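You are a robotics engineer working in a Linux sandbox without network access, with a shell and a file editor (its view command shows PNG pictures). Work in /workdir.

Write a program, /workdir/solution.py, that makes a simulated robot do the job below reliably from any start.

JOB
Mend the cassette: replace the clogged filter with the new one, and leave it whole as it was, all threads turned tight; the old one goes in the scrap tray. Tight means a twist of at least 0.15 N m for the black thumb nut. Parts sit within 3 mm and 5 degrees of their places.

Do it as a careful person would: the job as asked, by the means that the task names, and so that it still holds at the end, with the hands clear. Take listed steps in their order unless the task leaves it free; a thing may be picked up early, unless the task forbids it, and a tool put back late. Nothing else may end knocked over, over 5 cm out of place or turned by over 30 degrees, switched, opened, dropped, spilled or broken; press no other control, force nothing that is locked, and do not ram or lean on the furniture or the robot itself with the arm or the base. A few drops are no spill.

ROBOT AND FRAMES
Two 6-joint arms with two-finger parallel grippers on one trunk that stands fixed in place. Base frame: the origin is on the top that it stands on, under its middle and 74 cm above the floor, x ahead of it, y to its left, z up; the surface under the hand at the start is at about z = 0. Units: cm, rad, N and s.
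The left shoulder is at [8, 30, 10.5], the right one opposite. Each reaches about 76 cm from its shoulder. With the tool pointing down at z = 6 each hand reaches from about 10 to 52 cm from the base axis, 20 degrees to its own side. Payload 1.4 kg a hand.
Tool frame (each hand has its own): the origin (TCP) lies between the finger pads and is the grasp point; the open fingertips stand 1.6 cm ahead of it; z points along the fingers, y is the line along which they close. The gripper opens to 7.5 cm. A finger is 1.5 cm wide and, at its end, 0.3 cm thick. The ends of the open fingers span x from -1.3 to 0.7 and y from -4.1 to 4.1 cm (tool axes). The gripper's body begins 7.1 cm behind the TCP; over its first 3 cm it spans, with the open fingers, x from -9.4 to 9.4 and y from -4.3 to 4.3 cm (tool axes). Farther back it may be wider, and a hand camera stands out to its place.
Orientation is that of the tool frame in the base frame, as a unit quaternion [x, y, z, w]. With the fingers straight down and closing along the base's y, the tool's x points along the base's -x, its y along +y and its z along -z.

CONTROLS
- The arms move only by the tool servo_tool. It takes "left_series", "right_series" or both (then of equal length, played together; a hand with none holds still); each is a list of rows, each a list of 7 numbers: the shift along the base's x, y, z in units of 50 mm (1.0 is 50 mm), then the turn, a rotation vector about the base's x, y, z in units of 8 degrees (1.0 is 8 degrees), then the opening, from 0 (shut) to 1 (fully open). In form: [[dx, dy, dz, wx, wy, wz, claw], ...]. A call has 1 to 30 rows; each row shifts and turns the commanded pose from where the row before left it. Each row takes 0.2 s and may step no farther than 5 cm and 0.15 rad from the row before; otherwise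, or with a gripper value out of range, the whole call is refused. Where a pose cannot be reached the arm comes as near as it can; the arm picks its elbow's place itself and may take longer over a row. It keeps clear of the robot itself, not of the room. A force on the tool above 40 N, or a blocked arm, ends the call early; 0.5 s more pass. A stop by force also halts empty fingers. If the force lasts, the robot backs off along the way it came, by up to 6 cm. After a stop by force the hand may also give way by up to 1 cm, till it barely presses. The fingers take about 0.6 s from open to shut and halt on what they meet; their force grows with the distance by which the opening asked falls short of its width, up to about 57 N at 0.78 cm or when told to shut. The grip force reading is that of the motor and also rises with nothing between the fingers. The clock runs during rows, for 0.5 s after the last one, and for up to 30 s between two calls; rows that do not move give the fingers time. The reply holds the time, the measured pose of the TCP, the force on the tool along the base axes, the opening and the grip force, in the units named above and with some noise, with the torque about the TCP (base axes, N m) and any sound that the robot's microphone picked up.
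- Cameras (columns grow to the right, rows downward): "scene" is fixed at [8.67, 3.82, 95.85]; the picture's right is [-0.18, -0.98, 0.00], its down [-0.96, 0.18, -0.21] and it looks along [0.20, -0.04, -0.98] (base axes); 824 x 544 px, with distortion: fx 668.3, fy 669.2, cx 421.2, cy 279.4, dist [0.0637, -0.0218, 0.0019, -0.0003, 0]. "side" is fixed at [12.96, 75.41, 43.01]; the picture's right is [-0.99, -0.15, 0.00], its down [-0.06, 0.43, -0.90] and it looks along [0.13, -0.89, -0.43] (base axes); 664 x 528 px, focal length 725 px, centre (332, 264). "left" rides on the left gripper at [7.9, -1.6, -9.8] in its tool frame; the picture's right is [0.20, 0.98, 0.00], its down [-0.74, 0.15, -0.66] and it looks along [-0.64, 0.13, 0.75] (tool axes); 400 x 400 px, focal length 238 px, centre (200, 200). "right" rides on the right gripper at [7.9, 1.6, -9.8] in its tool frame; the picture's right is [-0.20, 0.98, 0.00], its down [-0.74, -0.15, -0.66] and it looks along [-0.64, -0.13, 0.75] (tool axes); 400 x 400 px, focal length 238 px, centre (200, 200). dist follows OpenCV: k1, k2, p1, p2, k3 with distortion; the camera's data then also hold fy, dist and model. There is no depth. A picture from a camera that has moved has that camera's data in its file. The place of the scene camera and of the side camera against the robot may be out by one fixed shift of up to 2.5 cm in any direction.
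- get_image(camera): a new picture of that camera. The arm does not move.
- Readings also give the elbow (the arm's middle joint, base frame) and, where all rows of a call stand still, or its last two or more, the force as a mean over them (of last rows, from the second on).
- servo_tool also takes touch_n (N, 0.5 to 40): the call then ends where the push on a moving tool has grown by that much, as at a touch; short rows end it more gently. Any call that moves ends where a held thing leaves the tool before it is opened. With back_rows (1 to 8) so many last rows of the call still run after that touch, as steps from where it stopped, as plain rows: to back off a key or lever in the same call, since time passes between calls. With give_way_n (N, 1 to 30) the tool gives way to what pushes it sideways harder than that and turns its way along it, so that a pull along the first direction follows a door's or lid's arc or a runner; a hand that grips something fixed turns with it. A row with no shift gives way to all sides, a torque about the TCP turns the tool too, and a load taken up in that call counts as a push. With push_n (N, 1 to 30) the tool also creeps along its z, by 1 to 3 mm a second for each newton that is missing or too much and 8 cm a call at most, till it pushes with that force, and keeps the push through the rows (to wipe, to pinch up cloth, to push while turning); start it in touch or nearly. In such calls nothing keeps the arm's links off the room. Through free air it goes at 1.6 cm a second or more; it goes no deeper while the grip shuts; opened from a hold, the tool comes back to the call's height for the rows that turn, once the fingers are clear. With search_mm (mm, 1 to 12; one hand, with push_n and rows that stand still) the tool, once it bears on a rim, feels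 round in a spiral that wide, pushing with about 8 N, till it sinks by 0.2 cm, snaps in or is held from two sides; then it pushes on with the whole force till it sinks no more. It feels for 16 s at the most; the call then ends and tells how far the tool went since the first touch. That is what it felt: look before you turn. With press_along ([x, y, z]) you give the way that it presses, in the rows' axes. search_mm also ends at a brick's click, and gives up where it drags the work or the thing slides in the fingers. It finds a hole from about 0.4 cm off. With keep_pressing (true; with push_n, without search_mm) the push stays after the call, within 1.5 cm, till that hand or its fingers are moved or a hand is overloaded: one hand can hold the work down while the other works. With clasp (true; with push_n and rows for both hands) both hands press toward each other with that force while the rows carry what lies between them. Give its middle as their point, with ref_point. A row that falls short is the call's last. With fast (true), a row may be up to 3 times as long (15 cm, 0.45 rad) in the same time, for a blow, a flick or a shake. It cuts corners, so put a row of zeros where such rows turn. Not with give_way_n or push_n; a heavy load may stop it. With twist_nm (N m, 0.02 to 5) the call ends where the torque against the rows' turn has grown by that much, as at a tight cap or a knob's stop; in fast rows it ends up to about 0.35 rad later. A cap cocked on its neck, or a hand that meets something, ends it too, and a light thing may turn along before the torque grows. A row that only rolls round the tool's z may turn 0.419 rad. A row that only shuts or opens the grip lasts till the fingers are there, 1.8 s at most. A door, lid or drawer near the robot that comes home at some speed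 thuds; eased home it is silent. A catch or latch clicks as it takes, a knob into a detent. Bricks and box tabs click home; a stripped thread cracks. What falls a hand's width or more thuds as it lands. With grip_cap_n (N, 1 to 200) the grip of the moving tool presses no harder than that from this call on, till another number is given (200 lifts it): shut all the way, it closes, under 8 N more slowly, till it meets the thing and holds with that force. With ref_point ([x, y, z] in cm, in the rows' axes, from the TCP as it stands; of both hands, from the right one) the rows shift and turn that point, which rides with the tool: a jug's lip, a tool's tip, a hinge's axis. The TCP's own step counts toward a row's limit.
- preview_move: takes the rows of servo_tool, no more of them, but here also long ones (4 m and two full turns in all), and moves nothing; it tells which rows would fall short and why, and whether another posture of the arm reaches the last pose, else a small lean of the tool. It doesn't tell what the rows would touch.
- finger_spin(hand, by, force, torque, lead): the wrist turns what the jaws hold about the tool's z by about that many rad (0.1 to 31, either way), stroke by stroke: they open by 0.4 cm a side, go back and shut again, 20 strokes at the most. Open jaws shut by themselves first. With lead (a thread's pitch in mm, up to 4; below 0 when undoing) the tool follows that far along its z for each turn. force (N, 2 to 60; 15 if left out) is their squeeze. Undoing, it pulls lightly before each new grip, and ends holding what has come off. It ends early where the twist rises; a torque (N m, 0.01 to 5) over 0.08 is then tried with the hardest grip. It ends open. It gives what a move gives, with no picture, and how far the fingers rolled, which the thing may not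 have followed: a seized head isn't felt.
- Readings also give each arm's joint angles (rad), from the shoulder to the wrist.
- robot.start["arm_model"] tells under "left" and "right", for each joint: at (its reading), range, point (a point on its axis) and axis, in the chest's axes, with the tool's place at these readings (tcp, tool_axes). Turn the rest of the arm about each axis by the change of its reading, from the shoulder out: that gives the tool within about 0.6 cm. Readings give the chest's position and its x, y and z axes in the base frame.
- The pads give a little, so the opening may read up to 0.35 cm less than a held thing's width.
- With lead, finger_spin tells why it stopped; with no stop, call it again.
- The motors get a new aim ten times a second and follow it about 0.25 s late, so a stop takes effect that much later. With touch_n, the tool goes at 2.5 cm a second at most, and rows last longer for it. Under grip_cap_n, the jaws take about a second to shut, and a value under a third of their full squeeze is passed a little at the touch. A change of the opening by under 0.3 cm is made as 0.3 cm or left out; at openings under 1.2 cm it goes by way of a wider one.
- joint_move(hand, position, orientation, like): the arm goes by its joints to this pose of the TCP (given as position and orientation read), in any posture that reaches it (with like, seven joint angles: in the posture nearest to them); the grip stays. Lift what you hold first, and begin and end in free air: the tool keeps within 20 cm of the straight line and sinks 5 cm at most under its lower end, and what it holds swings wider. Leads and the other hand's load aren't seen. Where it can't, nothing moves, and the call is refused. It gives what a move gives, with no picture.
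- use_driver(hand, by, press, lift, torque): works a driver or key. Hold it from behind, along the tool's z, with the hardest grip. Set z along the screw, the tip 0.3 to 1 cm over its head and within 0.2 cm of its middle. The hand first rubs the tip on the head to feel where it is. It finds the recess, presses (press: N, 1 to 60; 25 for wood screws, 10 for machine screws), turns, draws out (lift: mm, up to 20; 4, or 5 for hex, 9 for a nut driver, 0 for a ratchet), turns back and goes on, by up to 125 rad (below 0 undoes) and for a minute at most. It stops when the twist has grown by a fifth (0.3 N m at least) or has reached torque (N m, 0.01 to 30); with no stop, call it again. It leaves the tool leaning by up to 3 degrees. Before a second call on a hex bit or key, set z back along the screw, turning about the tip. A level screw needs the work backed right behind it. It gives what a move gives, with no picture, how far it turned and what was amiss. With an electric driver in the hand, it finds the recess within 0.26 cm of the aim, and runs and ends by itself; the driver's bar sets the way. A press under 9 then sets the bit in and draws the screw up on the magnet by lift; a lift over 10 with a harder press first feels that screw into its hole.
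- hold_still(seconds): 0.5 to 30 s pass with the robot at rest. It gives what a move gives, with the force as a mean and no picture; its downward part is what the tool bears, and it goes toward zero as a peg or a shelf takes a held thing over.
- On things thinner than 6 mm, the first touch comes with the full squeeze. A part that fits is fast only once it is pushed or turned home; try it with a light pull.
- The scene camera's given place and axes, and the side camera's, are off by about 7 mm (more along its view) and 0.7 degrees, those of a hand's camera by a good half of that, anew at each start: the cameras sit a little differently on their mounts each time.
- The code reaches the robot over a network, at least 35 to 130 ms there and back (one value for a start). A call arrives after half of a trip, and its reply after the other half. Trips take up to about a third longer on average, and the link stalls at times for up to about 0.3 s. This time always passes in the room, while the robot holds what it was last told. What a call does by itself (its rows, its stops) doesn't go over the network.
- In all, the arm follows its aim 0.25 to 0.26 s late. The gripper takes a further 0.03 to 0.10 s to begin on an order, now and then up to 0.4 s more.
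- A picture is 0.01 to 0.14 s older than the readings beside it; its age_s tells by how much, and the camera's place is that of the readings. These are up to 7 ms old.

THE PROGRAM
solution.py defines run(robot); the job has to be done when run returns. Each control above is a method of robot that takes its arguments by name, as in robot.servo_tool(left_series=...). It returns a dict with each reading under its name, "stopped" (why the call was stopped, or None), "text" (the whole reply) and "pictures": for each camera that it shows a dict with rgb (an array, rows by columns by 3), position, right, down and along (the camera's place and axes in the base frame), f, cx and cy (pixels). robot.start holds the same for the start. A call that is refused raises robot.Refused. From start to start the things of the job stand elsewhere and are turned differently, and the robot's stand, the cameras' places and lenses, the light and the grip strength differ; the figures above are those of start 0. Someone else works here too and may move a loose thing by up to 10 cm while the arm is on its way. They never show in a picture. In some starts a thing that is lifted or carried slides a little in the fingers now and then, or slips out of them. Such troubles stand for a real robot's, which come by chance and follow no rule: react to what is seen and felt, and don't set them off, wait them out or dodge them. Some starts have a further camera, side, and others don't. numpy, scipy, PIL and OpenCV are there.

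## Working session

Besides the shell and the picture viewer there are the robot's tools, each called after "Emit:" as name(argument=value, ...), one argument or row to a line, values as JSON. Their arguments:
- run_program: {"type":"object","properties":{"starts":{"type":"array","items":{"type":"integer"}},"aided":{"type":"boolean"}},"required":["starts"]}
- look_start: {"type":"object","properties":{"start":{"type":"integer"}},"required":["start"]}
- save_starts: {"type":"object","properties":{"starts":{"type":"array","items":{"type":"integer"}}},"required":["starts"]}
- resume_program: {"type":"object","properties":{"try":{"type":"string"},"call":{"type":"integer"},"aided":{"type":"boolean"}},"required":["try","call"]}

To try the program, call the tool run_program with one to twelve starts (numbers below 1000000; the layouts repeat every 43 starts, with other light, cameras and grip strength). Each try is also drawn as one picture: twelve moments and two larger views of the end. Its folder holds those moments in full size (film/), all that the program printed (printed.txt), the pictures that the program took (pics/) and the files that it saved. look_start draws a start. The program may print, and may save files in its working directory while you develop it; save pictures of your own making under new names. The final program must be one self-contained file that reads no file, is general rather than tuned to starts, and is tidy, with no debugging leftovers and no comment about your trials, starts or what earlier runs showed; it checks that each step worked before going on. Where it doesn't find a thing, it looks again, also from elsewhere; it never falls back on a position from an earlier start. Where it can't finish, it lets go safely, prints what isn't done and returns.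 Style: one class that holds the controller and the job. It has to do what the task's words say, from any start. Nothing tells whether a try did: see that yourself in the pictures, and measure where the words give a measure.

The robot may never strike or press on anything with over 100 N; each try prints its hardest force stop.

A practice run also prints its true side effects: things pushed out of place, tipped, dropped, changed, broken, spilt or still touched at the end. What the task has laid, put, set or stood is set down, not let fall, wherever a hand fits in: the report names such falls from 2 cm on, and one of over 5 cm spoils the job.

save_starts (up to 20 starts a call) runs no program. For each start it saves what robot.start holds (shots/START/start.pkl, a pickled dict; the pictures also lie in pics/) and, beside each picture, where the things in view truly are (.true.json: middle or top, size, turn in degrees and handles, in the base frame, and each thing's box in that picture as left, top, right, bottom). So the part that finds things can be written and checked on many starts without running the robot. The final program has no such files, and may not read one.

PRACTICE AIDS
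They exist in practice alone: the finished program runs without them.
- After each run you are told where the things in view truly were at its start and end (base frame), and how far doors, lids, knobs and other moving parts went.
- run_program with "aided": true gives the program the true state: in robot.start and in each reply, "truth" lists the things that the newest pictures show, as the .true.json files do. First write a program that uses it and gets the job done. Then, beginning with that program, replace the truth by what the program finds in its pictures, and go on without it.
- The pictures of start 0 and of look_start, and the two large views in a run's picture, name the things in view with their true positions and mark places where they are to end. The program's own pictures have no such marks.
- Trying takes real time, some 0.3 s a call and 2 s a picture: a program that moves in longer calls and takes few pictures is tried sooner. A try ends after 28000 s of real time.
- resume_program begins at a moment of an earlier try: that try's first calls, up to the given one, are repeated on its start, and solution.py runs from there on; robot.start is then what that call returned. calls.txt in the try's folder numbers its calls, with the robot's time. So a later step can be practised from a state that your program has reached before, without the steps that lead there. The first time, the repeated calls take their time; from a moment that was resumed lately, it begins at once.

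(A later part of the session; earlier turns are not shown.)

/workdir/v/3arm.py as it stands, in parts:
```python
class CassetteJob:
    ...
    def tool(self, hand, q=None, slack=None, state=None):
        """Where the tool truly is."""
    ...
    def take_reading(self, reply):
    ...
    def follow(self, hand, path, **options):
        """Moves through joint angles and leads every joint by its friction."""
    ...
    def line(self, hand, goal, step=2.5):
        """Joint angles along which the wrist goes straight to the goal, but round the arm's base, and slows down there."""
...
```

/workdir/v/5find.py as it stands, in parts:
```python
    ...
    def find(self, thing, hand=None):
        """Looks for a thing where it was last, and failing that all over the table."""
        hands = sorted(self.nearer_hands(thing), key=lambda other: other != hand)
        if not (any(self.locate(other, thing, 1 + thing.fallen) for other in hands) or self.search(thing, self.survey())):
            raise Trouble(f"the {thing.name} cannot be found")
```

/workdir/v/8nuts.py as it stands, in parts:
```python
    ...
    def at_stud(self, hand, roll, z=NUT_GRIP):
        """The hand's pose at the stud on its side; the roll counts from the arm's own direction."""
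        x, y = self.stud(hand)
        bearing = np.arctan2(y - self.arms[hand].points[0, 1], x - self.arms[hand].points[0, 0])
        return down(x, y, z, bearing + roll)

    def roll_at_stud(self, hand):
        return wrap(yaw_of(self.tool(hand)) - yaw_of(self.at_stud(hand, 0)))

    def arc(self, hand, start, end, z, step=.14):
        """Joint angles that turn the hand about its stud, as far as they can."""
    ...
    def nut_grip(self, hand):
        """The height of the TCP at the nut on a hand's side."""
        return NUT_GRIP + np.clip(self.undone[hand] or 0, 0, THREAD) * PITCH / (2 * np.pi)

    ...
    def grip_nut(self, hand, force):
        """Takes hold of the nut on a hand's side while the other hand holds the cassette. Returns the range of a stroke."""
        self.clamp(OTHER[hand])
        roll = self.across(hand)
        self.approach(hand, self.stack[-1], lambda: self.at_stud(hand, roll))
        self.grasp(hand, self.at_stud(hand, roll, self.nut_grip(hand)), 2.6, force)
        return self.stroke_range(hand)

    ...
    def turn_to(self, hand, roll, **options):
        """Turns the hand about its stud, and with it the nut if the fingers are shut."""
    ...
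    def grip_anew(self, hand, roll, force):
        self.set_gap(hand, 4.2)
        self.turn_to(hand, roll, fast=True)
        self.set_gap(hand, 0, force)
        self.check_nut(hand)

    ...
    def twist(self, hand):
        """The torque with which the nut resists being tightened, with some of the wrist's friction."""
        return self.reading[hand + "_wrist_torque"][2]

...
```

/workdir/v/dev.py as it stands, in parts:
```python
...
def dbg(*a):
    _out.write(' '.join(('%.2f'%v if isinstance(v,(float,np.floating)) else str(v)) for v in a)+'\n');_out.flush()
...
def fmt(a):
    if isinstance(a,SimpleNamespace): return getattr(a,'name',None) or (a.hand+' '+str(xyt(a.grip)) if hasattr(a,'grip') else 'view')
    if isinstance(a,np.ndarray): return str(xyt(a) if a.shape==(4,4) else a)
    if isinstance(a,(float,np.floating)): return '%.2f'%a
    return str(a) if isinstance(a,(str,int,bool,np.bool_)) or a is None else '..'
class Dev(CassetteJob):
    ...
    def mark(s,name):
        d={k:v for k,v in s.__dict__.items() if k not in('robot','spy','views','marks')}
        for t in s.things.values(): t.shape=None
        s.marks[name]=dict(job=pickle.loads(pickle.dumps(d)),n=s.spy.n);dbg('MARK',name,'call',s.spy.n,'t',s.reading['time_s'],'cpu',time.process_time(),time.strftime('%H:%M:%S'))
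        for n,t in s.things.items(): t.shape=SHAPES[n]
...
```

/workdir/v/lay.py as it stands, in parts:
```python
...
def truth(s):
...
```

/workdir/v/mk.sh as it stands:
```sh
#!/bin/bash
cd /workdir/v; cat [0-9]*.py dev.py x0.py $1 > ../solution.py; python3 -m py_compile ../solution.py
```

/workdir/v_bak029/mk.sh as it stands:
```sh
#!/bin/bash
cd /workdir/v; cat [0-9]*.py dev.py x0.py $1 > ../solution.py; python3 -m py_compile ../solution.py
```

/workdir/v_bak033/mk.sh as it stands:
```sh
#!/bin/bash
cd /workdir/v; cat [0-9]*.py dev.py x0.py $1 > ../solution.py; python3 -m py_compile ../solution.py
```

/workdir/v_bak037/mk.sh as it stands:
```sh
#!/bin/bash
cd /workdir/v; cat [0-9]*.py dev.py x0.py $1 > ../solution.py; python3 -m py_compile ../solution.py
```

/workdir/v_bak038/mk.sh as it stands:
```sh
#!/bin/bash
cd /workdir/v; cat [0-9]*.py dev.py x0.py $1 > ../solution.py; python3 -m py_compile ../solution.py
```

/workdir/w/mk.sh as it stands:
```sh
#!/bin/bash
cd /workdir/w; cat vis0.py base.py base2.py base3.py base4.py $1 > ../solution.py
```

```bash
cd /workdir/v; grep -v "settle\|learn\|descend" ../runs/039_start84/dbg.txt | cut -c1-170
```

```text
unscrew left @ 114 226.10
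 clamp right @ 114 226.10
  recognise view grille -> 0.01
  grasp right [ 25.59 -11.6    6.15 137.27] 2.60 10 @ 118 236.80
 recognise view grille -> 0.08
 grasp left [ 30.98   7.6    6.15 166.74] 2.60 200 @ 127 254.00
 stroke_range left -> [-0.61  2.04]
  stroke True 1.52 [30.96  7.27  6.11] gap 2.46 [([31.7, 7.4, 5.0], -19.0, 0), ([26.0, -11.8, 5.0], -107.0, 0)]
  stroke False 1.52 [31.2   7.69  6.11] gap 4.17 [([31.7, 7.4, 5.0], -19.0, 0), ([26.0, -11.8, 5.0], -107.0, 0)]
  stroke True 4.16 [30.94  7.4   6.12] gap 2.42 [([31.6, 7.4, 5.1], 133.0, 0), ([26.0, -11.8, 5.0], -108.0, 0)]
  stroke False 4.16 [31.21  7.59  6.02] gap 4.21 [([31.6, 7.4, 5.1], 133.0, 0), ([26.0, -11.8, 5.0], -108.0, 0)]
  stroke True 6.80 [30.9   7.42  6.07] gap 2.35 [([31.5, 7.4, 5.1], -82.0, 0), ([25.9, -11.8, 5.0], -109.0, 0)]
  stroke False 6.80 [31.31  7.49  6.11] gap 4.14 [([31.5, 7.4, 5.1], -82.0, 0), ([25.9, -11.8, 5.0], -109.0, 0)]
  stroke True 9.43 [30.92  7.39  6.21] gap 2.48 [([31.6, 7.3, 5.1], 69.0, 0), ([26.0, -11.8, 5.0], -110.0, 0)]
  stroke False 9.43 [31.13  7.58  6.09] gap 4.19 [([31.6, 7.3, 5.1], 69.0, 0), ([26.0, -11.8, 5.0], -110.0, 0)]
  stroke True 12.07 [30.89  7.39  6.1 ] gap 2.44 [([31.5, 7.3, 5.2], -139.0, 0), ([26.0, -11.9, 5.0], -110.0, 0)]
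  stroke False 12.07 [31.2   7.64  6.22] gap 4.24 [([31.6, 7.3, 5.2], -140.0, 0), ([25.9, -11.9, 5.0], -110.0, 0)]
  stroke True 14.70 [30.93  7.37  6.25] gap 2.35 [([31.6, 7.3, 5.2], 8.0, 0), ([26.0, -11.9, 5.0], -111.0, 0)]
  stroke False 14.70 [31.1   7.59  6.11] gap 4.14 [([31.6, 7.3, 5.2], 8.0, 0), ([26.0, -11.9, 5.0], -111.0, 0)]
  stroke True 17.34 [30.87  7.31  6.32] gap 2.48 [([31.6, 7.3, 5.3], 158.0, 0), ([26.0, -11.9, 5.0], -111.0, 0)]
  stroke False 17.34 [31.18  7.55  6.3 ] gap 4.19 [([31.5, 7.3, 5.3], 158.0, 0), ([26.0, -11.9, 5.0], -111.0, 0)]
  stroke True 19.98 [30.88  7.37  6.32] gap 2.45 [([31.6, 7.3, 5.3], -50.0, 0), ([26.0, -11.9, 5.0], -111.0, 0)]
  stroke False 19.98 [31.24  7.62  6.27] gap 4.14 [([31.6, 7.3, 5.3], -52.0, 0), ([26.0, -11.9, 5.0], -111.0, 0)]
  stroke True 22.62 [30.83  7.37  6.31] gap 2.35 [([31.5, 7.3, 5.4], 98.0, 0), ([26.0, -11.9, 5.0], -111.0, 0)]
  stroke False 22.62 [31.15  7.68  6.36] gap 4.26 [([31.5, 7.3, 5.4], 98.0, 0), ([26.0, -11.9, 5.0], -111.0, 0)]
  stroke True 25.25 [30.87  7.29  6.33] gap 2.49 [([31.5, 7.3, 5.4], -112.0, 0), ([26.0, -11.9, 5.0], -111.0, 0)]
  stroke False 25.25 [31.12  7.62  6.32] gap 4.19 [([31.5, 7.3, 5.4], -111.0, 0), ([26.0, -11.9, 5.0], -111.0, 0)]
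  stroke True 27.88 [30.82  7.38  6.52] gap 2.45 [([31.5, 7.3, 5.4], 40.0, 0), ([26.0, -11.9, 5.0], -111.0, 0)]
  stroke False 27.88 [31.12  7.74  6.43] gap 4.26 [([31.5, 7.3, 5.4], 39.0, 0), ([26.0, -11.9, 5.0], -111.0, 0)]
  stroke True 30.52 [30.85  7.26  6.47] gap 2.35 [([31.6, 7.3, 5.5], -172.0, 0), ([26.0, -11.9, 5.0], -111.0, 0)]
  stroke False 30.52 [31.21  7.64  6.46] gap 4.26 [([31.6, 7.3, 5.5], -172.0, 0), ([26.0, -11.9, 5.0], -111.0, 0)]
  stroke True 33.15 [30.87  7.37  6.57] gap 2.48 [([31.5, 7.3, 5.5], -23.0, 0), ([26.0, -11.9, 5.0], -111.0, 0)]
  stroke False 33.15 [31.18  7.61  6.43] gap 4.19 [([31.5, 7.3, 5.5], -23.0, 0), ([26.0, -11.9, 5.0], -111.0, 0)]
  stroke True 35.78 [30.94  7.41  6.57] gap 2.46 [([31.5, 7.3, 5.6], 129.0, 0), ([26.0, -11.9, 5.0], -111.0, 0)]
  stroke False 35.78 [31.1   7.58  6.53] gap 4.16 [([31.5, 7.3, 5.6], 128.0, 0), ([26.0, -11.9, 5.0], -111.0, 0)]
  stroke True 38.42 [30.98  7.34  6.82] gap 2.35 [([31.7, 7.3, 5.9], -83.0, 0), ([26.0, -11.9, 5.0], -111.0, 0)]
  stroke False 38.42 [31.19  7.51  6.67] gap 4.26 [([31.6, 7.3, 5.6], -82.0, 0), ([26.0, -11.9, 5.0], -111.0, 0)]
   !! 227 390.80 {'stopped': 'stopped in row 10 (left hand): the held thing left the tool; the commanded pose is now the measured one'}
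  stroke True None [30.75  9.02  8.69] gap 7.50 [([30.7, 7.1, 5.6], -14.0, 0), ([25.8, -12.3, 5.0], -111.0, 0)]
PRINT Trying again: the left hand lost hold of its nut.
find left nut @ 236 402.00
 locate left left nut 2 @ 236 402.00
  recognise view left nut -> 4.84
  recognise view left nut -> 0.02
  recognise view left nut -> 0.04
find grille @ 243 413.00
 locate right grille 1 @ 243 413.00
  recognise view grille -> 0.97
unscrew left @ 246 421.80
 clamp right @ 246 421.80
  recognise view grille -> 0.02
  grasp right [ 25.4  -12.1    6.15 136.76] 2.60 10 @ 249 428.70
 recognise view grille -> 0.03
 grasp left [ 30.11   7.35   6.69 165.4 ] 2.60 30 @ 258 446.30
 stroke_range left -> [-2.01  2.03]
   !! 268 462.90 {'stopped': 'stopped in row 6 (left hand): the held thing left the tool; the commanded pose is now the measured one'}
  stroke True 34.00 [29.68  8.96  8.81] gap 7.50 [([29.9, 6.9, 5.6], -15.0, 0), ([25.6, -12.7, 5.0], -111.0, 0)]
PRINT Trying again: the left hand lost hold of its nut.
unscrew left @ 277 473.80
 clamp right @ 277 473.80
  recognise view grille -> 0.84
  recognise view grille -> 0.04
  grasp right [ 25.25 -12.49   6.15 136.35] 2.60 10 @ 283 482.90
 recognise view grille -> 0.08
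 grasp left [ 29.3    7.05   6.69 169.78] 2.60 30 @ 292 500.60
 stroke_range left -> [-2.05  1.99]
   !! 301 515.10 {'stopped': 'stopped in row 5 (left hand): the held thing left the tool; the commanded pose is now the measured one'}
  stroke True 34.00 [29.18  8.48  8.69] gap 7.50 [([29.1, 6.6, 5.6], -16.0, 0), ([25.5, -13.1, 5.0], -111.0, 0)]
PRINT Trying again: the left hand lost hold of its nut.
unscrew left @ 310 526.60
 clamp right @ 310 526.60
  recognise view grille -> 0.76
  grasp right [ 25.14 -12.84   6.15 141.68] 2.60 10 @ 314 534.00
 recognise view grille -> 0.06
 grasp left [ 28.52   6.84   6.69 168.54] 2.60 30 @ 323 552.00
 stroke_range left -> [-2.05  1.99]
   !! 333 568.80 {'stopped': 'stopped in row 5 (left hand): the held thing left the tool; the commanded pose is now the measured one'}
  stroke True 34.00 [28.1   8.1   8.71] gap 7.50 [([27.9, 6.3, 5.6], -15.0, 0), ([25.4, -13.5, 5.0], -108.0, 0)]
PRINT Trying again: the left hand lost hold of its nut.
unscrew left @ 342 579.90
 clamp right @ 342 579.90
  recognise view grille -> 1.13
  recognise view grille -> 0.03
  grasp right [ 25.11 -13.31   6.15 140.93] 2.60 10 @ 348 589.00
 recognise view grille -> 0.06
 grasp left [ 27.39   6.5    6.69 172.38] 2.60 30 @ 357 606.70
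 stroke_range left -> [-2.08  2.09]
  stroke True 35.35 [26.68  6.82  6.67] gap 2.37 [([27.0, 6.3, 5.6], -3.0, 0), ([25.5, -13.6, 5.0], -106.0, 0)]
  stroke False 35.35 [27.47  6.53  6.54] gap 4.16 [([27.2, 6.4, 5.6], -26.0, 0), ([25.5, -13.5, 5.0], -107.0, 0)]
  stroke True 39.51 [27.09  6.05  6.85] gap 2.49 [([27.8, 6.4, 5.9], -146.0, 2), ([25.5, -13.6, 5.0], -108.0, 0)]
  stroke False 39.51 [27.53  6.5   6.66] gap 4.19 [([27.8, 6.3, 5.6], -146.0, 0), ([25.5, -13.6, 5.0], -108.0, 0)]
  stroke True 42.99 [27.28  6.22  6.76] gap 2.35 [([27.9, 6.3, 5.8], 51.0, 1), ([25.5, -13.6, 5.0], -108.0, 0)]
  stroke False 42.99 [27.54  6.41  6.73] gap 4.14 [([27.9, 6.3, 5.6], 51.0, 0), ([25.5, -13.6, 5.0], -108.0, 0)]
    grasp 16 [-0.06  0.01 -0.    0.    0.02 -0.  ]
 came_along left 1.36 -> False
park left nut .. @ 395 665.50
 parking_place grille -> [ 36.    13.     0.   107.41]
 parking_place grille -> [ 29.   -40.     0.    -0.59]
 parking_place left nut .. .. 1.20 .. -> [24.   19.    0.   -7.22]
 take left nut .. .. @ 395 665.50
   grasp 17 [-0.    0.   -0.    0.    0.02 -0.  ]
 set_down left [24.   19.    0.   -7.22] @ 399 673.80
    grasp 18 [ 0.   -0.   -0.    0.01  0.01  0.  ]
    truth [('casse', 26.7, -3.6, 2.8, -97.0, 0), ('dust ', 26.7, -3.6, 3.1, -97.0, 0), ('grill', 26.7, -3.6, 3.9, -97.0, 0), ('black', 24.5, 18.9, 0.7, 52.0, 0), ('black'
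MARK take off the left nut call 408 t 688.80 cpu 6.88 03:42:23
ALL DONE
```

```bash
cd /workdir/v; cat > x16.py <<'EOF'
RESUME=('038_start84','bring the cassette between the hands')
def log(s,h,tag):
    s.robot.get_image(camera=h);T=s.tool(h);o=s.reading
    dbg('  ',tag,fmt(s.undone[h]),T[:3,3],'gap',o[h+'_finger_gap'],'F',o[h+'_contact_force'],'Tz',o[h+'_wrist_torque'][2],[(t['centre'],t['yaw'],t['tilt']) for t in s.spy.truth['nuts']][:1],s.spy.truth['grille']['centre'][2],s.spy.truth['grille']['tilt'])
def step(x,h,d,dz):
    start=x.roll_at_stud(h);x.follow(h,x.arc(h,start,start+d,x.nut_grip(h)+dz,.14) if d else x.line(h,x.at_stud(h,start,x.nut_grip(h)+dz)));x.undone[h]+=x.roll_at_stud(h)-start;log(x,h,'step %.1f'%dz)
def exp(x):
    h='left';low,high=x.grip_nut(h,200)
    while x.undone[h]<38:
        x.turn_to(h,high,fast=True)
        if x.undone[h]>33: log(x,h,'stroke');x.mark('%.0f'%x.undone[h])
        x.grip_anew(h,low,30)
    log(x,h,'regrip');x.mark('crit')
    for i in range(7):
        step(x,h,.25,-.1)
        if x.twist(h)<-.25: break
    for dz in (0,.15,.3,.45,.6):
        step(x,h,0,dz);step(x,h,.1,dz)
    dbg('ALL DONE')
EOF
./mk.sh x16.py
```

```text
(no output)
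```

Emit:
resume_program(
  try="038_start84",
  call=114,
  aided=true,
)

```text
start 84: the program ran to its end; ended at 403 s after 119 calls; force stops 0; side effects: fc nut0 is still touched; fc nut1 is still touched; picture: runs/040_start84/film.png
truly, at the start (base frame, cm): cassette frame middle [39.1, -5.3, 2.8], turned -127.0 degrees; carbon pad middle [39.1, -5.3, 0.7], turned -127.0 degrees; new filter middle [17.0, 5.0, 0.8], turned -132.0 degrees; dust screen middle [39.1, -5.3, 3.1], turned -127.0 degrees; grille middle [39.1, -5.3, 3.9], turned -127.0 degrees; black thumb nut middle [45.2, 2.7, 5.0], turned -127.0 degrees; black thumb nut middle [33.1, -13.3, 5.0], turned -127.0 degrees; clogged filter middle [39.1, -5.3, 1.9], turned -127.0 degrees; scrap tray top [29.3, -26.5, 0.4], turned -100.0 degrees; battery lid middle [38.7, 39.2, 1.7], turned -90.0 degrees; black battery middle [31.9, 37.0, 1.5], turned -90.0 degrees; scrap tray middle [29.3, -26.5, 1.4], turned -100.0 degrees; black battery middle [31.9, 41.4, 1.5], turned -90.0 degrees; parts board middle [32.9, 44.2, 0.8], turned -90.0 degrees; infrared window middle [25.3, 39.2, 1.4], turned -87.0 degrees; circuit board middle [35.9, 49.3, 2.1], turned -92.0 degrees
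truly, at the end (base frame, cm): cassette frame middle [28.9, -2.3, 2.8], turned -106.0 degrees; carbon pad middle [28.8, -2.3, 0.7], turned -106.0 degrees; new filter middle [17.0, 5.0, 0.8], turned -132.0 degrees; dust screen middle [28.9, -2.3, 3.1], turned -106.0 degrees; grille middle [28.9, -2.3, 3.9], turned -106.0 degrees; black thumb nut middle [31.5, 7.3, 6.4], turned 55.0 degrees; black thumb nut middle [26.1, -11.9, 5.0], turned -111.0 degrees; clogged filter middle [28.8, -2.3, 1.9], turned -106.0 degrees; scrap tray middle [29.3, -26.5, 1.4], turned -100.0 degrees; black battery middle [31.9, 37.0, 1.5], turned -90.0 degrees; infrared window middle [25.3, 39.2, 1.4], turned -87.0 degrees; battery lid middle [38.7, 39.2, 1.7], turned -90.0 degrees; black battery middle [31.9, 41.4, 1.5], turned -90.0 degrees; filter cassette leaflet middle [63.6, -11.1, 13.3], turned -100.0 degrees; parts board middle [32.9, 44.2, 0.8], turned -90.0 degrees; key mat middle [26.1, 49.4, 1.2], turned -90.0 degrees
```

```bash
cd /workdir/v; grep -v "settle\|learn\|descend" ../runs/040_start84/dbg.txt | cut -c1-170
```

```text
clamp right @ 114 226.10
 recognise view grille -> 0.01
 grasp right [ 25.58 -11.61   6.15 137.27] 2.60 10 @ 118 236.70
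recognise view grille -> 0.09
grasp left [ 30.97   7.59   6.15 166.7 ] 2.60 200 @ 127 254.00
stroke_range left -> [-0.61  2.04]
   stroke 33.13 [30.95  7.33  6.57] gap 2.48 F [5.2, -3.7, 0.0] Tz -0.13 [([31.6, 7.3, 5.5], -8.0, 0)] 3.90 0
MARK 33 call 185 t 361.50 cpu 1.72 03:51:28
   stroke 35.77 [30.86  7.31  6.65] gap 2.35 F [7.6, -5.8, -0.4] Tz -0.14 [([31.6, 7.4, 5.6], 142.0, 0)] 3.90 0
MARK 36 call 190 t 369.50 cpu 1.79 03:51:48
   stroke 38.42 [30.91  7.43  6.76] gap 2.48 F [6.9, -4.5, 0.7] Tz -0.10 [([31.6, 7.4, 5.8], -67.0, 0)] 3.90 0
MARK 38 call 195 t 377.40 cpu 1.87 03:52:07
   regrip 38.42 [31.03  7.72  6.59] gap 2.45 F [2.5, -2.0, 0.5] Tz 0.02 [([31.6, 7.4, 5.6], -66.0, 0)] 3.90 0
MARK crit call 199 t 382.60 cpu 1.91 03:52:18
   step -0.1 38.66 [30.91  7.66  6.9 ] gap 2.45 F [-0.5, -0.3, 1.1] Tz -0.10 [([31.6, 7.4, 6.0], -52.0, 1)] 3.90 0
   step -0.1 38.90 [30.86  7.64  6.8 ] gap 2.45 F [-2.4, 2.2, -1.0] Tz -0.11 [([31.6, 7.3, 5.9], -39.0, 1)] 3.90 0
   step -0.1 39.14 [30.81  7.58  6.71] gap 2.45 F [-2.7, 3.0, -1.6] Tz -0.12 [([31.6, 7.3, 5.8], -24.0, 1)] 3.90 0
   step -0.1 39.38 [30.86  7.48  6.68] gap 2.45 F [6.5, -4.8, 1.8] Tz -0.14 [([31.6, 7.3, 5.7], -11.0, 1)] 3.90 0
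   step -0.1 39.62 [30.89  7.51  6.64] gap 2.45 F [3.9, -4.4, 1.4] Tz -0.12 [([31.6, 7.3, 5.7], 3.0, 1)] 3.90 0
   step -0.1 39.86 [30.9   7.44  6.62] gap 2.45 F [8.4, -5.9, 1.2] Tz -0.12 [([31.7, 7.3, 5.6], 17.0, 1)] 3.90 0
   step -0.1 40.10 [30.92  7.47  6.64] gap 2.45 F [9.3, -7.3, 1.3] Tz -0.10 [([31.6, 7.3, 5.7], 30.0, 1)] 3.90 0
   step 0.0 40.10 [30.91  7.49  6.66] gap 2.45 F [3.7, -4.2, 1.1] Tz 0.03 [([31.6, 7.4, 5.7], 30.0, 1)] 3.90 0
   step 0.0 40.19 [30.94  7.46  6.75] gap 2.45 F [7.1, -6.3, 0.3] Tz -0.10 [([31.6, 7.4, 5.8], 35.0, 1)] 3.90 0
   step 0.1 40.19 [30.99  7.49  6.93] gap 2.45 F [-2.9, 2.3, -3.3] Tz -0.04 [([31.7, 7.4, 6.0], 35.0, 1)] 3.90 0
   step 0.1 40.28 [30.95  7.35  6.85] gap 2.45 F [2.1, -1.2, -0.2] Tz -0.13 [([31.7, 7.2, 5.9], 40.0, 1)] 3.90 0
   step 0.3 40.27 [30.9   7.38  6.94] gap 2.45 F [3.5, -4.4, -0.4] Tz 0.06 [([31.6, 7.3, 6.0], 40.0, 1)] 3.90 0
   step 0.3 40.36 [30.98  7.4   7.08] gap 2.45 F [4.2, -3.9, 0.4] Tz -0.12 [([31.7, 7.3, 6.1], 45.0, 1)] 3.90 0
   step 0.5 40.36 [30.91  7.44  7.12] gap 2.45 F [3.4, -2.4, -0.2] Tz 0.00 [([31.6, 7.4, 6.2], 45.0, 1)] 3.90 0
   step 0.5 40.45 [30.85  7.34  7.24] gap 2.45 F [5.6, -4.4, 1.5] Tz -0.12 [([31.5, 7.3, 6.3], 51.0, 1)] 3.90 0
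   step 0.6 40.45 [30.75  7.45  7.4 ] gap 2.45 F [-2.7, 0.4, -1.7] Tz 0.05 [([31.4, 7.4, 6.5], 50.0, 1)] 3.90 0
   step 0.6 40.54 [30.85  7.38  7.35] gap 2.45 F [-0.8, 0.2, -0.2] Tz -0.13 [([31.5, 7.3, 6.4], 55.0, 1)] 3.90 0
ALL DONE
```

```bash
cd /workdir/v; sed -n '240,250p' ../runs/039_start84/calls.txt | cut -c1-120; cat > x17.py <<'EOF'
RESUME=('038_start84','bring the cassette between the hands')
def log(s,h,tag):
    s.robot.get_image(camera=h);T=s.tool(h);o=s.reading
    dbg('  ',tag,fmt(s.undone[h]),T[:3,3],'gap',o[h+'_finger_gap'],'F',o[h+'_contact_force'],'Tz',o[h+'_wrist_torque'][2],[(t['centre'],t['yaw'],t['tilt']) for t in s.spy.truth['nuts']][:1],s.spy.truth['grille']['centre'][2],s.spy.truth['grille']['tilt'])
def step(x,h,d,dz):
    start=x.roll_at_stud(h);x.follow(h,x.arc(h,start,start+d,x.nut_grip(h)+dz,.14) if d else x.line(h,x.at_stud(h,start,x.nut_grip(h)+dz)));x.undone[h]+=x.roll_at_stud(h)-start;log(x,h,'step %.2f dz %.2f'%(d,dz))
def exp(x):
    h='left';x.take_reading(x.spy.start)
    for a in x.arms.values(): a.lag=np.zeros(6);a.resting=False
    x.undone[h]=39.
    x.find(x.stack[-1]);low,high=x.grip_nut(h,30);log(x,h,'grip');x.mark('crit')
    for dz in (.2,.4,.7,1.0,.4,0): step(x,h,0,dz)
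    for dz in (0,.2,.4): step(x,h,.12,dz)
    step(x,h,-.5,0)
    for i in range(8): step(x,h,.15,.3)
    dbg('ALL DONE')
EOF
./mk.sh x17.py
```

```text
240 410.1 s servo_tool
241 410.2 s get_image
242 413.0 s servo_tool
243 413.1 s get_image
244 417.7 s servo_tool
245 421.8 s servo_tool
246 421.9 s get_image
247 423.1 s servo_tool
248 428.7 s servo_tool
249 428.9 s get_image
250 430.3 s servo_tool
```

Emit:
resume_program(
  try="039_start84",
  call=246,
  aided=true,
)

```text
start 84: the program ran to its end; ended at 493 s after 63 calls; force stops 0; side effects: fc nut0 is still touched; fc nut1 is still touched; picture: runs/041_start84/film.png
truly, at the start (base frame, cm): cassette frame middle [39.1, -5.3, 2.8], turned -127.0 degrees; carbon pad middle [39.1, -5.3, 0.7], turned -127.0 degrees; new filter middle [17.0, 5.0, 0.8], turned -132.0 degrees; dust screen middle [39.1, -5.3, 3.1], turned -127.0 degrees; grille middle [39.1, -5.3, 3.9], turned -127.0 degrees; black thumb nut middle [45.2, 2.7, 5.0], turned -127.0 degrees; black thumb nut middle [33.1, -13.3, 5.0], turned -127.0 degrees; clogged filter middle [39.1, -5.3, 1.9], turned -127.0 degrees; scrap tray top [29.3, -26.5, 0.4], turned -100.0 degrees; battery lid middle [38.7, 39.2, 1.7], turned -90.0 degrees; black battery middle [31.9, 37.0, 1.5], turned -90.0 degrees; scrap tray middle [29.3, -26.5, 1.4], turned -100.0 degrees; black battery middle [31.9, 41.4, 1.5], turned -90.0 degrees; parts board middle [32.9, 44.2, 0.8], turned -90.0 degrees; infrared window middle [25.3, 39.2, 1.4], turned -87.0 degrees; circuit board middle [35.9, 49.3, 2.1], turned -92.0 degrees
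truly, at the end (base frame, cm): cassette frame middle [28.1, -2.6, 2.8], turned -103.0 degrees; carbon pad middle [28.1, -2.6, 0.7], turned -103.0 degrees; new filter middle [17.0, 5.0, 0.8], turned -132.0 degrees; dust screen middle [28.1, -2.6, 3.1], turned -103.0 degrees; grille middle [28.1, -2.6, 3.9], turned -103.0 degrees; black thumb nut middle [30.4, 7.1, 5.7], turned 18.0 degrees; black thumb nut middle [25.8, -12.3, 5.0], turned -111.0 degrees; clogged filter middle [28.1, -2.6, 1.9], turned -103.0 degrees; scrap tray middle [29.3, -26.5, 1.4], turned -100.0 degrees; black battery middle [31.9, 37.0, 1.5], turned -90.0 degrees; infrared window middle [25.3, 39.2, 1.4], turned -87.0 degrees; battery lid middle [38.7, 39.2, 1.7], turned -90.0 degrees; black battery middle [31.9, 41.4, 1.5], turned -90.0 degrees; filter cassette leaflet middle [63.6, -11.1, 13.3], turned -100.0 degrees; parts board middle [32.9, 44.2, 0.8], turned -90.0 degrees; key mat middle [26.1, 49.4, 1.2], turned -90.0 degrees
```

```bash
cd /workdir/v; grep -v "settle\|learn\|descend" ../runs/041_start84/dbg.txt | cut -c1-170
```

```text
find grille @ 114 421.90
 locate right grille 1 @ 114 421.90
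  recognise view grille -> 1.01
clamp right @ 117 424.50
 recognise view grille -> 0.04
 grasp right [ 25.45 -12.1    6.15 136.69] 2.60 10 @ 120 432.00
recognise view grille -> 0.07
grasp left [ 30.09   7.34   6.77 165.35] 2.60 30 @ 131 454.90
stroke_range left -> [-2.01  2.03]
   grip 39.00 [30.16  7.32  6.81] gap 2.49 F [1.0, -0.5, -0.5] Tz -0.03 [([30.8, 7.1, 5.6], -14.0, 0)] 3.90 0
MARK crit call 141 t 468.80 cpu 1.83 04:06:21
   step 0.00 dz 0.20 39.00 [30.15  7.32  6.84] gap 2.49 F [3.6, -2.1, -0.9] Tz 0.01 [([30.8, 7.1, 5.6], -14.0, 0)] 3.90 0
   step 0.00 dz 0.40 39.00 [30.13  7.36  6.89] gap 2.49 F [2.0, -2.2, -3.7] Tz 0.00 [([30.8, 7.1, 5.6], -14.0, 0)] 3.90 0
   step 0.00 dz 0.70 39.00 [30.13  7.35  7.04] gap 2.49 F [-0.5, 0.5, -3.8] Tz -0.04 [([30.7, 7.1, 5.8], -14.0, 0)] 3.90 0
   step 0.00 dz 1.00 39.00 [30.08  7.39  7.57] gap 2.49 F [-4.3, 2.5, -3.2] Tz -0.01 [([30.7, 7.1, 6.3], -14.0, 0)] 3.90 0
   step 0.00 dz 0.40 39.00 [30.11  7.33  7.08] gap 2.49 F [3.0, -3.5, 0.8] Tz -0.01 [([30.7, 7.1, 5.9], -14.0, 0)] 3.90 0
   step 0.00 dz 0.00 39.00 [30.1   7.35  6.76] gap 2.49 F [2.2, -2.8, 3.8] Tz -0.01 [([30.7, 7.1, 5.6], -14.0, 0)] 3.90 0
   step 0.12 dz 0.00 39.09 [29.9   7.34  6.79] gap 2.49 F [2.5, -2.7, 0.1] Tz -0.30 [([30.5, 7.1, 5.6], -12.0, 0)] 3.90 0
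   step 0.12 dz 0.20 39.19 [29.87  7.32  6.81] gap 2.48 F [5.1, -4.5, 0.7] Tz -0.26 [([30.4, 7.1, 5.6], -12.0, 0)] 3.90 0
   step 0.12 dz 0.40 39.29 [29.88  7.34  6.83] gap 2.42 F [3.3, -2.0, -0.6] Tz -0.17 [([30.4, 7.2, 5.6], -12.0, 0)] 3.90 0
   step -0.50 dz 0.00 38.81 [29.97  7.33  6.75] gap 2.42 F [-3.7, 2.4, 0.6] Tz 0.07 [([30.4, 7.2, 5.6], -41.0, 0)] 3.90 0
   step 0.15 dz 0.30 38.95 [29.98  7.26  6.79] gap 2.38 F [0.7, -0.8, -1.7] Tz -0.11 [([30.4, 7.1, 5.6], -35.0, 0)] 3.90 0
   step 0.15 dz 0.30 39.08 [30.    7.23  6.79] gap 2.32 F [4.3, -3.2, 0.1] Tz -0.13 [([30.4, 7.1, 5.6], -31.0, 0)] 3.90 0
   step 0.15 dz 0.30 39.22 [29.98  7.26  6.79] gap 2.32 F [3.7, -3.6, -0.3] Tz -0.14 [([30.4, 7.1, 5.6], -23.0, 0)] 3.90 0
   step 0.15 dz 0.30 39.36 [29.99  7.3   6.81] gap 2.32 F [5.8, -4.5, 0.1] Tz -0.11 [([30.4, 7.1, 5.6], -15.0, 0)] 3.90 0
   step 0.15 dz 0.30 39.51 [29.96  7.31  7.  ] gap 2.32 F [5.1, -3.6, 0.7] Tz -0.09 [([30.3, 7.1, 5.8], -7.0, 0)] 3.90 0
   step 0.15 dz 0.30 39.65 [29.95  7.33  6.96] gap 2.32 F [5.7, -5.4, 0.1] Tz -0.08 [([30.4, 7.1, 5.7], 1.0, 0)] 3.90 0
   step 0.15 dz 0.30 39.80 [29.96  7.36  6.98] gap 2.32 F [4.0, -3.2, 0.7] Tz -0.09 [([30.3, 7.1, 5.8], 10.0, 1)] 3.90 0
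   step 0.15 dz 0.30 39.94 [29.96  7.37  6.89] gap 2.32 F [1.1, -1.8, 0.1] Tz -0.08 [([30.4, 7.1, 5.7], 18.0, 1)] 3.90 0
ALL DONE
```

```bash
cd /workdir/v; wc -l [0-9]*.py; cat 8nuts.py
```

```text
   40 0head.py
   80 1geom.py
  167 2shape.py
  286 3arm.py
  148 4see.py
  129 5find.py
  181 6plan.py
  275 7hand.py
  208 8nuts.py
   83 9job.py
 1597 total

    # ------------------------------------------------------------ the thumb nuts

    def at_stud(self, hand, roll, z=NUT_GRIP):
        """The hand's pose at the stud on its side; the roll counts from the arm's own direction."""
        x, y = self.stud(hand)
        bearing = np.arctan2(y - self.arms[hand].points[0, 1], x - self.arms[hand].points[0, 0])
        return down(x, y, z, bearing + roll)

    def roll_at_stud(self, hand):
        return wrap(yaw_of(self.tool(hand)) - yaw_of(self.at_stud(hand, 0)))

    def arc(self, hand, start, end, z, step=.14):
        """Joint angles that turn the hand about its stud, as far as they can."""
        path, limits = [self.arms[hand].q], self.arms[hand].limits
        for roll in np.linspace(start, end, 2 + int(abs(end - start) / step))[1:]:
            q = self.joints_for(hand, self.at_stud(hand, roll, z + (roll - start) * PITCH / (2 * np.pi)), path[-1])
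            if q is None or min((q - limits[:, 0]).min(), (limits[:, 1] - q).min()) < .05:
                break
            path.append(q)
        return path[1:]

    def stroke_range(self, hand):
        """The least and the greatest roll to which the hand can turn where it now is, at its stud."""
        now, z, rolls = self.roll_at_stud(hand), self.tool(hand)[2, 3], []
        for way in (-1, 1):
            path = self.arc(hand, now, now + way * 3.9, z)
            free = self.passable(hand, path) if path else 0
            clear = [self.room(hand, self.tool(hand, q)) > 0 for q in path[:free]] + [False]
            rolls.append(now + way * 3.9 / 28 * (clear.index(False) - (free < len(path))))
        if rolls[1] - rolls[0] < 1:
            raise Trouble(f"the {hand} hand has no room to turn its nut")
        return rolls

    def width_at_stud(self, hand):
        return .6 if self.undone[hand] is None else 2.6

    def nut_grip(self, hand):
        """The height of the TCP at the nut on a hand's side."""
        return NUT_GRIP + np.clip(self.undone[hand] or 0, 0, THREAD) * PITCH / (2 * np.pi)

    def across(self, hand, turn=0.0):
        """A roll at which the hand faces across the cassette, turned outward by so much, or the nearest that has room."""
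        x, y = self.stud("left") - self.stud("right")
        best = wrap(np.arctan2(-x, y) + turn * SIDE[hand] - yaw_of(-self.at_stud(hand, 0)))
        for roll in sorted(np.arange(-1.8, 1.85, .1), key=lambda roll: abs(roll - best)):
            if all(self.room(hand, self.at_stud(hand, roll, z)) > .08 for z in (NUT_GRIP, CARRY)):
                return roll
        raise Trouble(f"the {hand} hand cannot reach the cassette")

    def clamp(self, hand):
        """Holds the cassette still by the nut or the bare stud on a hand's side."""
        arm = self.arms[hand]
        if not arm.clamping:
            roll = self.across(hand, .5)
            self.approach(hand, self.stack[-1], lambda: self.at_stud(hand, roll))
            self.grasp(hand, self.at_stud(hand, roll), self.width_at_stud(hand), 10)
            arm.clamping, arm.lag = True, np.zeros(6)
            self.suppose(self.stack[-1], self.cassette(), .2, .015)

    def unclamp(self):
        for hand, arm in self.arms.items():
            if arm.clamping:
                self.let_go(hand, self.width_at_stud(hand))

    def grip_nut(self, hand, force):
        """Takes hold of the nut on a hand's side while the other hand holds the cassette. Returns the range of a stroke."""
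        self.clamp(OTHER[hand])
        roll = self.across(hand)
        self.approach(hand, self.stack[-1], lambda: self.at_stud(hand, roll))
        self.grasp(hand, self.at_stud(hand, roll, self.nut_grip(hand)), 2.6, force)
        return self.stroke_range(hand)

    def check_nut(self, hand):
        """Makes sure that the shut fingers have the nut on their side squarely between them."""
        if abs(self.reading[hand + "_finger_gap"] - 2.5) > .4:
            self.let_go(hand, 2.6)
            if self.undone[hand] > THREAD - 5:
                self.undone[hand] = None
                self.note_fall(self.things[hand + " nut"], flat(*self.stud(hand), 0))
            raise Trouble(f"the {hand} hand lost hold of its nut")

    def turn_to(self, hand, roll, **options):
        """Turns the hand about its stud, and with it the nut if the fingers are shut."""
        start, shut = self.roll_at_stud(hand), not self.arms[hand].gap
        path = self.arc(hand, start, roll, self.nut_grip(hand), .28 if shut else .42)
        if path:
            self.follow(hand, path, **options)
        if shut:
            self.check_nut(hand)
            self.undone[hand] += self.roll_at_stud(hand) - start

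    def grip_anew(self, hand, roll, force):
        self.set_gap(hand, 4.2)
        self.turn_to(hand, roll, fast=True)
        self.set_gap(hand, 0, force)
        self.check_nut(hand)

    def unscrew(self, hand):
        """Takes off the nut on a hand's side, and ends holding it."""
        arm, nut = self.arms[hand], self.things[hand + " nut"]
        low, high = self.grip_nut(hand, 200 if self.undone[hand] < 1 else 30)
        for _ in range(60):
            self.turn_to(hand, high, fast=True)
            if self.undone[hand] > THREAD + 3:
                break
            self.grip_anew(hand, max(low, high - THREAD - 4 + self.undone[hand]), 30)
        self.set_gap(hand, 4.2)
        self.turn_to(hand, self.across(hand), fast=True)
        seat = self.at_stud(hand, self.roll_at_stud(hand), self.nut_grip(hand))
        self.settle(hand, seat, .1)
        self.set_gap(hand, 0, GRIP)
        self.check_nut(hand)
        arm.held, arm.grasp, self.undone[hand] = nut, inverse(down(0, 0, NUT_GRIP - SEATS["nut"], 0)), None
        self.move(hand, raised(seat, 1.5), .4)
        if self.came_along(hand, self.tool(hand)[2, 3] - seat[2, 3]):
            arm.held, self.undone[hand] = None, THREAD - 10
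            self.descend(hand, seat)
            self.let_go(hand, 2.6)
            raise Trouble(f"the {nut.name} has not come off")

    def came_along(self, hand, height):
        """Whether the cassette's end has come up with the hand."""
        grille, view = self.stack[-1], self.photograph(hand)
        place, end = self.place_of(grille), np.sign(apply(inverse(self.cassette()), self.tool(hand)[:3, 3])[0])
        matches = []
        for lift in (0, height):
            guess, _, spread = self.expect(view, grille, raised(place, lift / 2) @ pose(turn=(0, -end * lift / 2 / STUD, 0)))
            fit = self.fit(view, grille, guess, spread + np.diag([.2, .2, .1, .01, .005, .01]) ** 2)
            matches.append(fit.share - .003 * fit.surprise)
        return matches[1] > max(matches[0], .6)

    def take_off_nut(self, hand):
        if self.undone[hand] is not None:
            self.make_ready()
            self.unscrew(hand)
        self.unclamp()
        self.park(self.things[hand + " nut"], [hand])

    def feel_nut(self, hand, seat):
        """Rests the held nut off centre on the stud's tip. That tells how far along the camera's line of sight it sits."""
        arm = self.arms[hand]
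        touch = at_height(seat, STUD_TOP) @ inverse(arm.grasp) @ pose((0, .5, 0))
        self.move(hand, raised(touch, 1.2))
        self.settle(hand, raised(touch, .8), .12)
        lower = self.descend(hand, raised(touch, -.6)) - .6
        self.move(hand, raised(touch, 1.2))
        if not -.4 < lower < .7:
            self.start_afresh(hand, "sits badly in the hand")
        sight = apply(arm.grasp, (0, 0, .9)) - arm.camera[:3, 3]
        arm.grasp = pose(sight * lower / sight[2]) @ arm.grasp

    def start_nut(self, hand):
        """Puts the nut of a hand's side on its stud and turns it into the thread."""
        arm, nut, grille = self.arms[hand], self.things[hand + " nut"], self.stack[-1]
        level = SEATS["nut"] + THREAD * PITCH / (2 * np.pi)
        self.take(nut, [flat(*self.stud(hand), turn, level) for turn in np.arange(12) * np.pi / 6], [hand])
        if not self.locate(hand, grille, 2):
            self.find(grille)
        roll = self.across(hand)
        self.travel(hand, self.at_stud(hand, roll, CARRY))
        self.see(hand, grille)
        turn = yaw_of(self.at_stud(hand, roll)) - yaw_of(inverse(arm.grasp))
        self.feel_nut(hand, flat(*self.stud(hand), turn))
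        for offset in ((0, 0), (.12, 0), (-.06, .1), (-.06, -.1)):
            self.see(hand, grille)
            if self.guide_home(hand, flat(*self.stud(hand) + offset, turn, level), STUD_TOP - level):
                break
        else:
            self.start_afresh(hand, "did not go onto its stud")
        arm.held, self.undone[hand] = None, THREAD
        self.turn_to(hand, max(roll - 1.5, -1.9), twist_nm=.2)
        self.let_go(hand, 2.6)
        self.suppose(grille, self.cassette(), .3, .02)

    def twist(self, hand):
        """The torque with which the nut resists being tightened, with some of the wrist's friction."""
        return self.reading[hand + "_wrist_torque"][2]

    def tighten(self, hand, low):
        """Turns the nut on in small steps until it is tight. Returns whether it is."""
        twists = []
        self.grip_anew(hand, max(low + 1.6, 0), 200)
        for _ in range(12):
            self.turn_to(hand, self.roll_at_stud(hand) - .12)
            twists.append(self.twist(hand))
            if min(twists[-2:]) > TIGHT and len(twists) > 1 or twists[-1] > TIGHT + .12:
                return True
        return np.median(twists[-5:]) > TIGHT - .1

    def screw_on(self, hand):
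        """Puts on the nut of a hand's side, runs it down and tightens it."""
        self.make_ready()
        if self.undone[hand] is None:
            self.start_nut(hand)
        low, high = self.grip_nut(hand, 30)
        while self.undone[hand] > -15:
            self.turn_to(hand, low, fast=self.undone[hand] > 10, twist_nm=.2)
            if (self.reading["stopped"] or self.twist(hand) > .25) and self.tighten(hand, low):
                break
            self.grip_anew(hand, high, 30)
        self.let_go(hand, 2.6)
        if not -15 < self.undone[hand] < 8:
            self.undone[hand] = max(self.undone[hand], 0)
            self.unscrew(hand)
            raise Trouble(f"the {hand} nut did not run down its thread")
        self.undone[hand] = 0.0
        self.unclamp()
```

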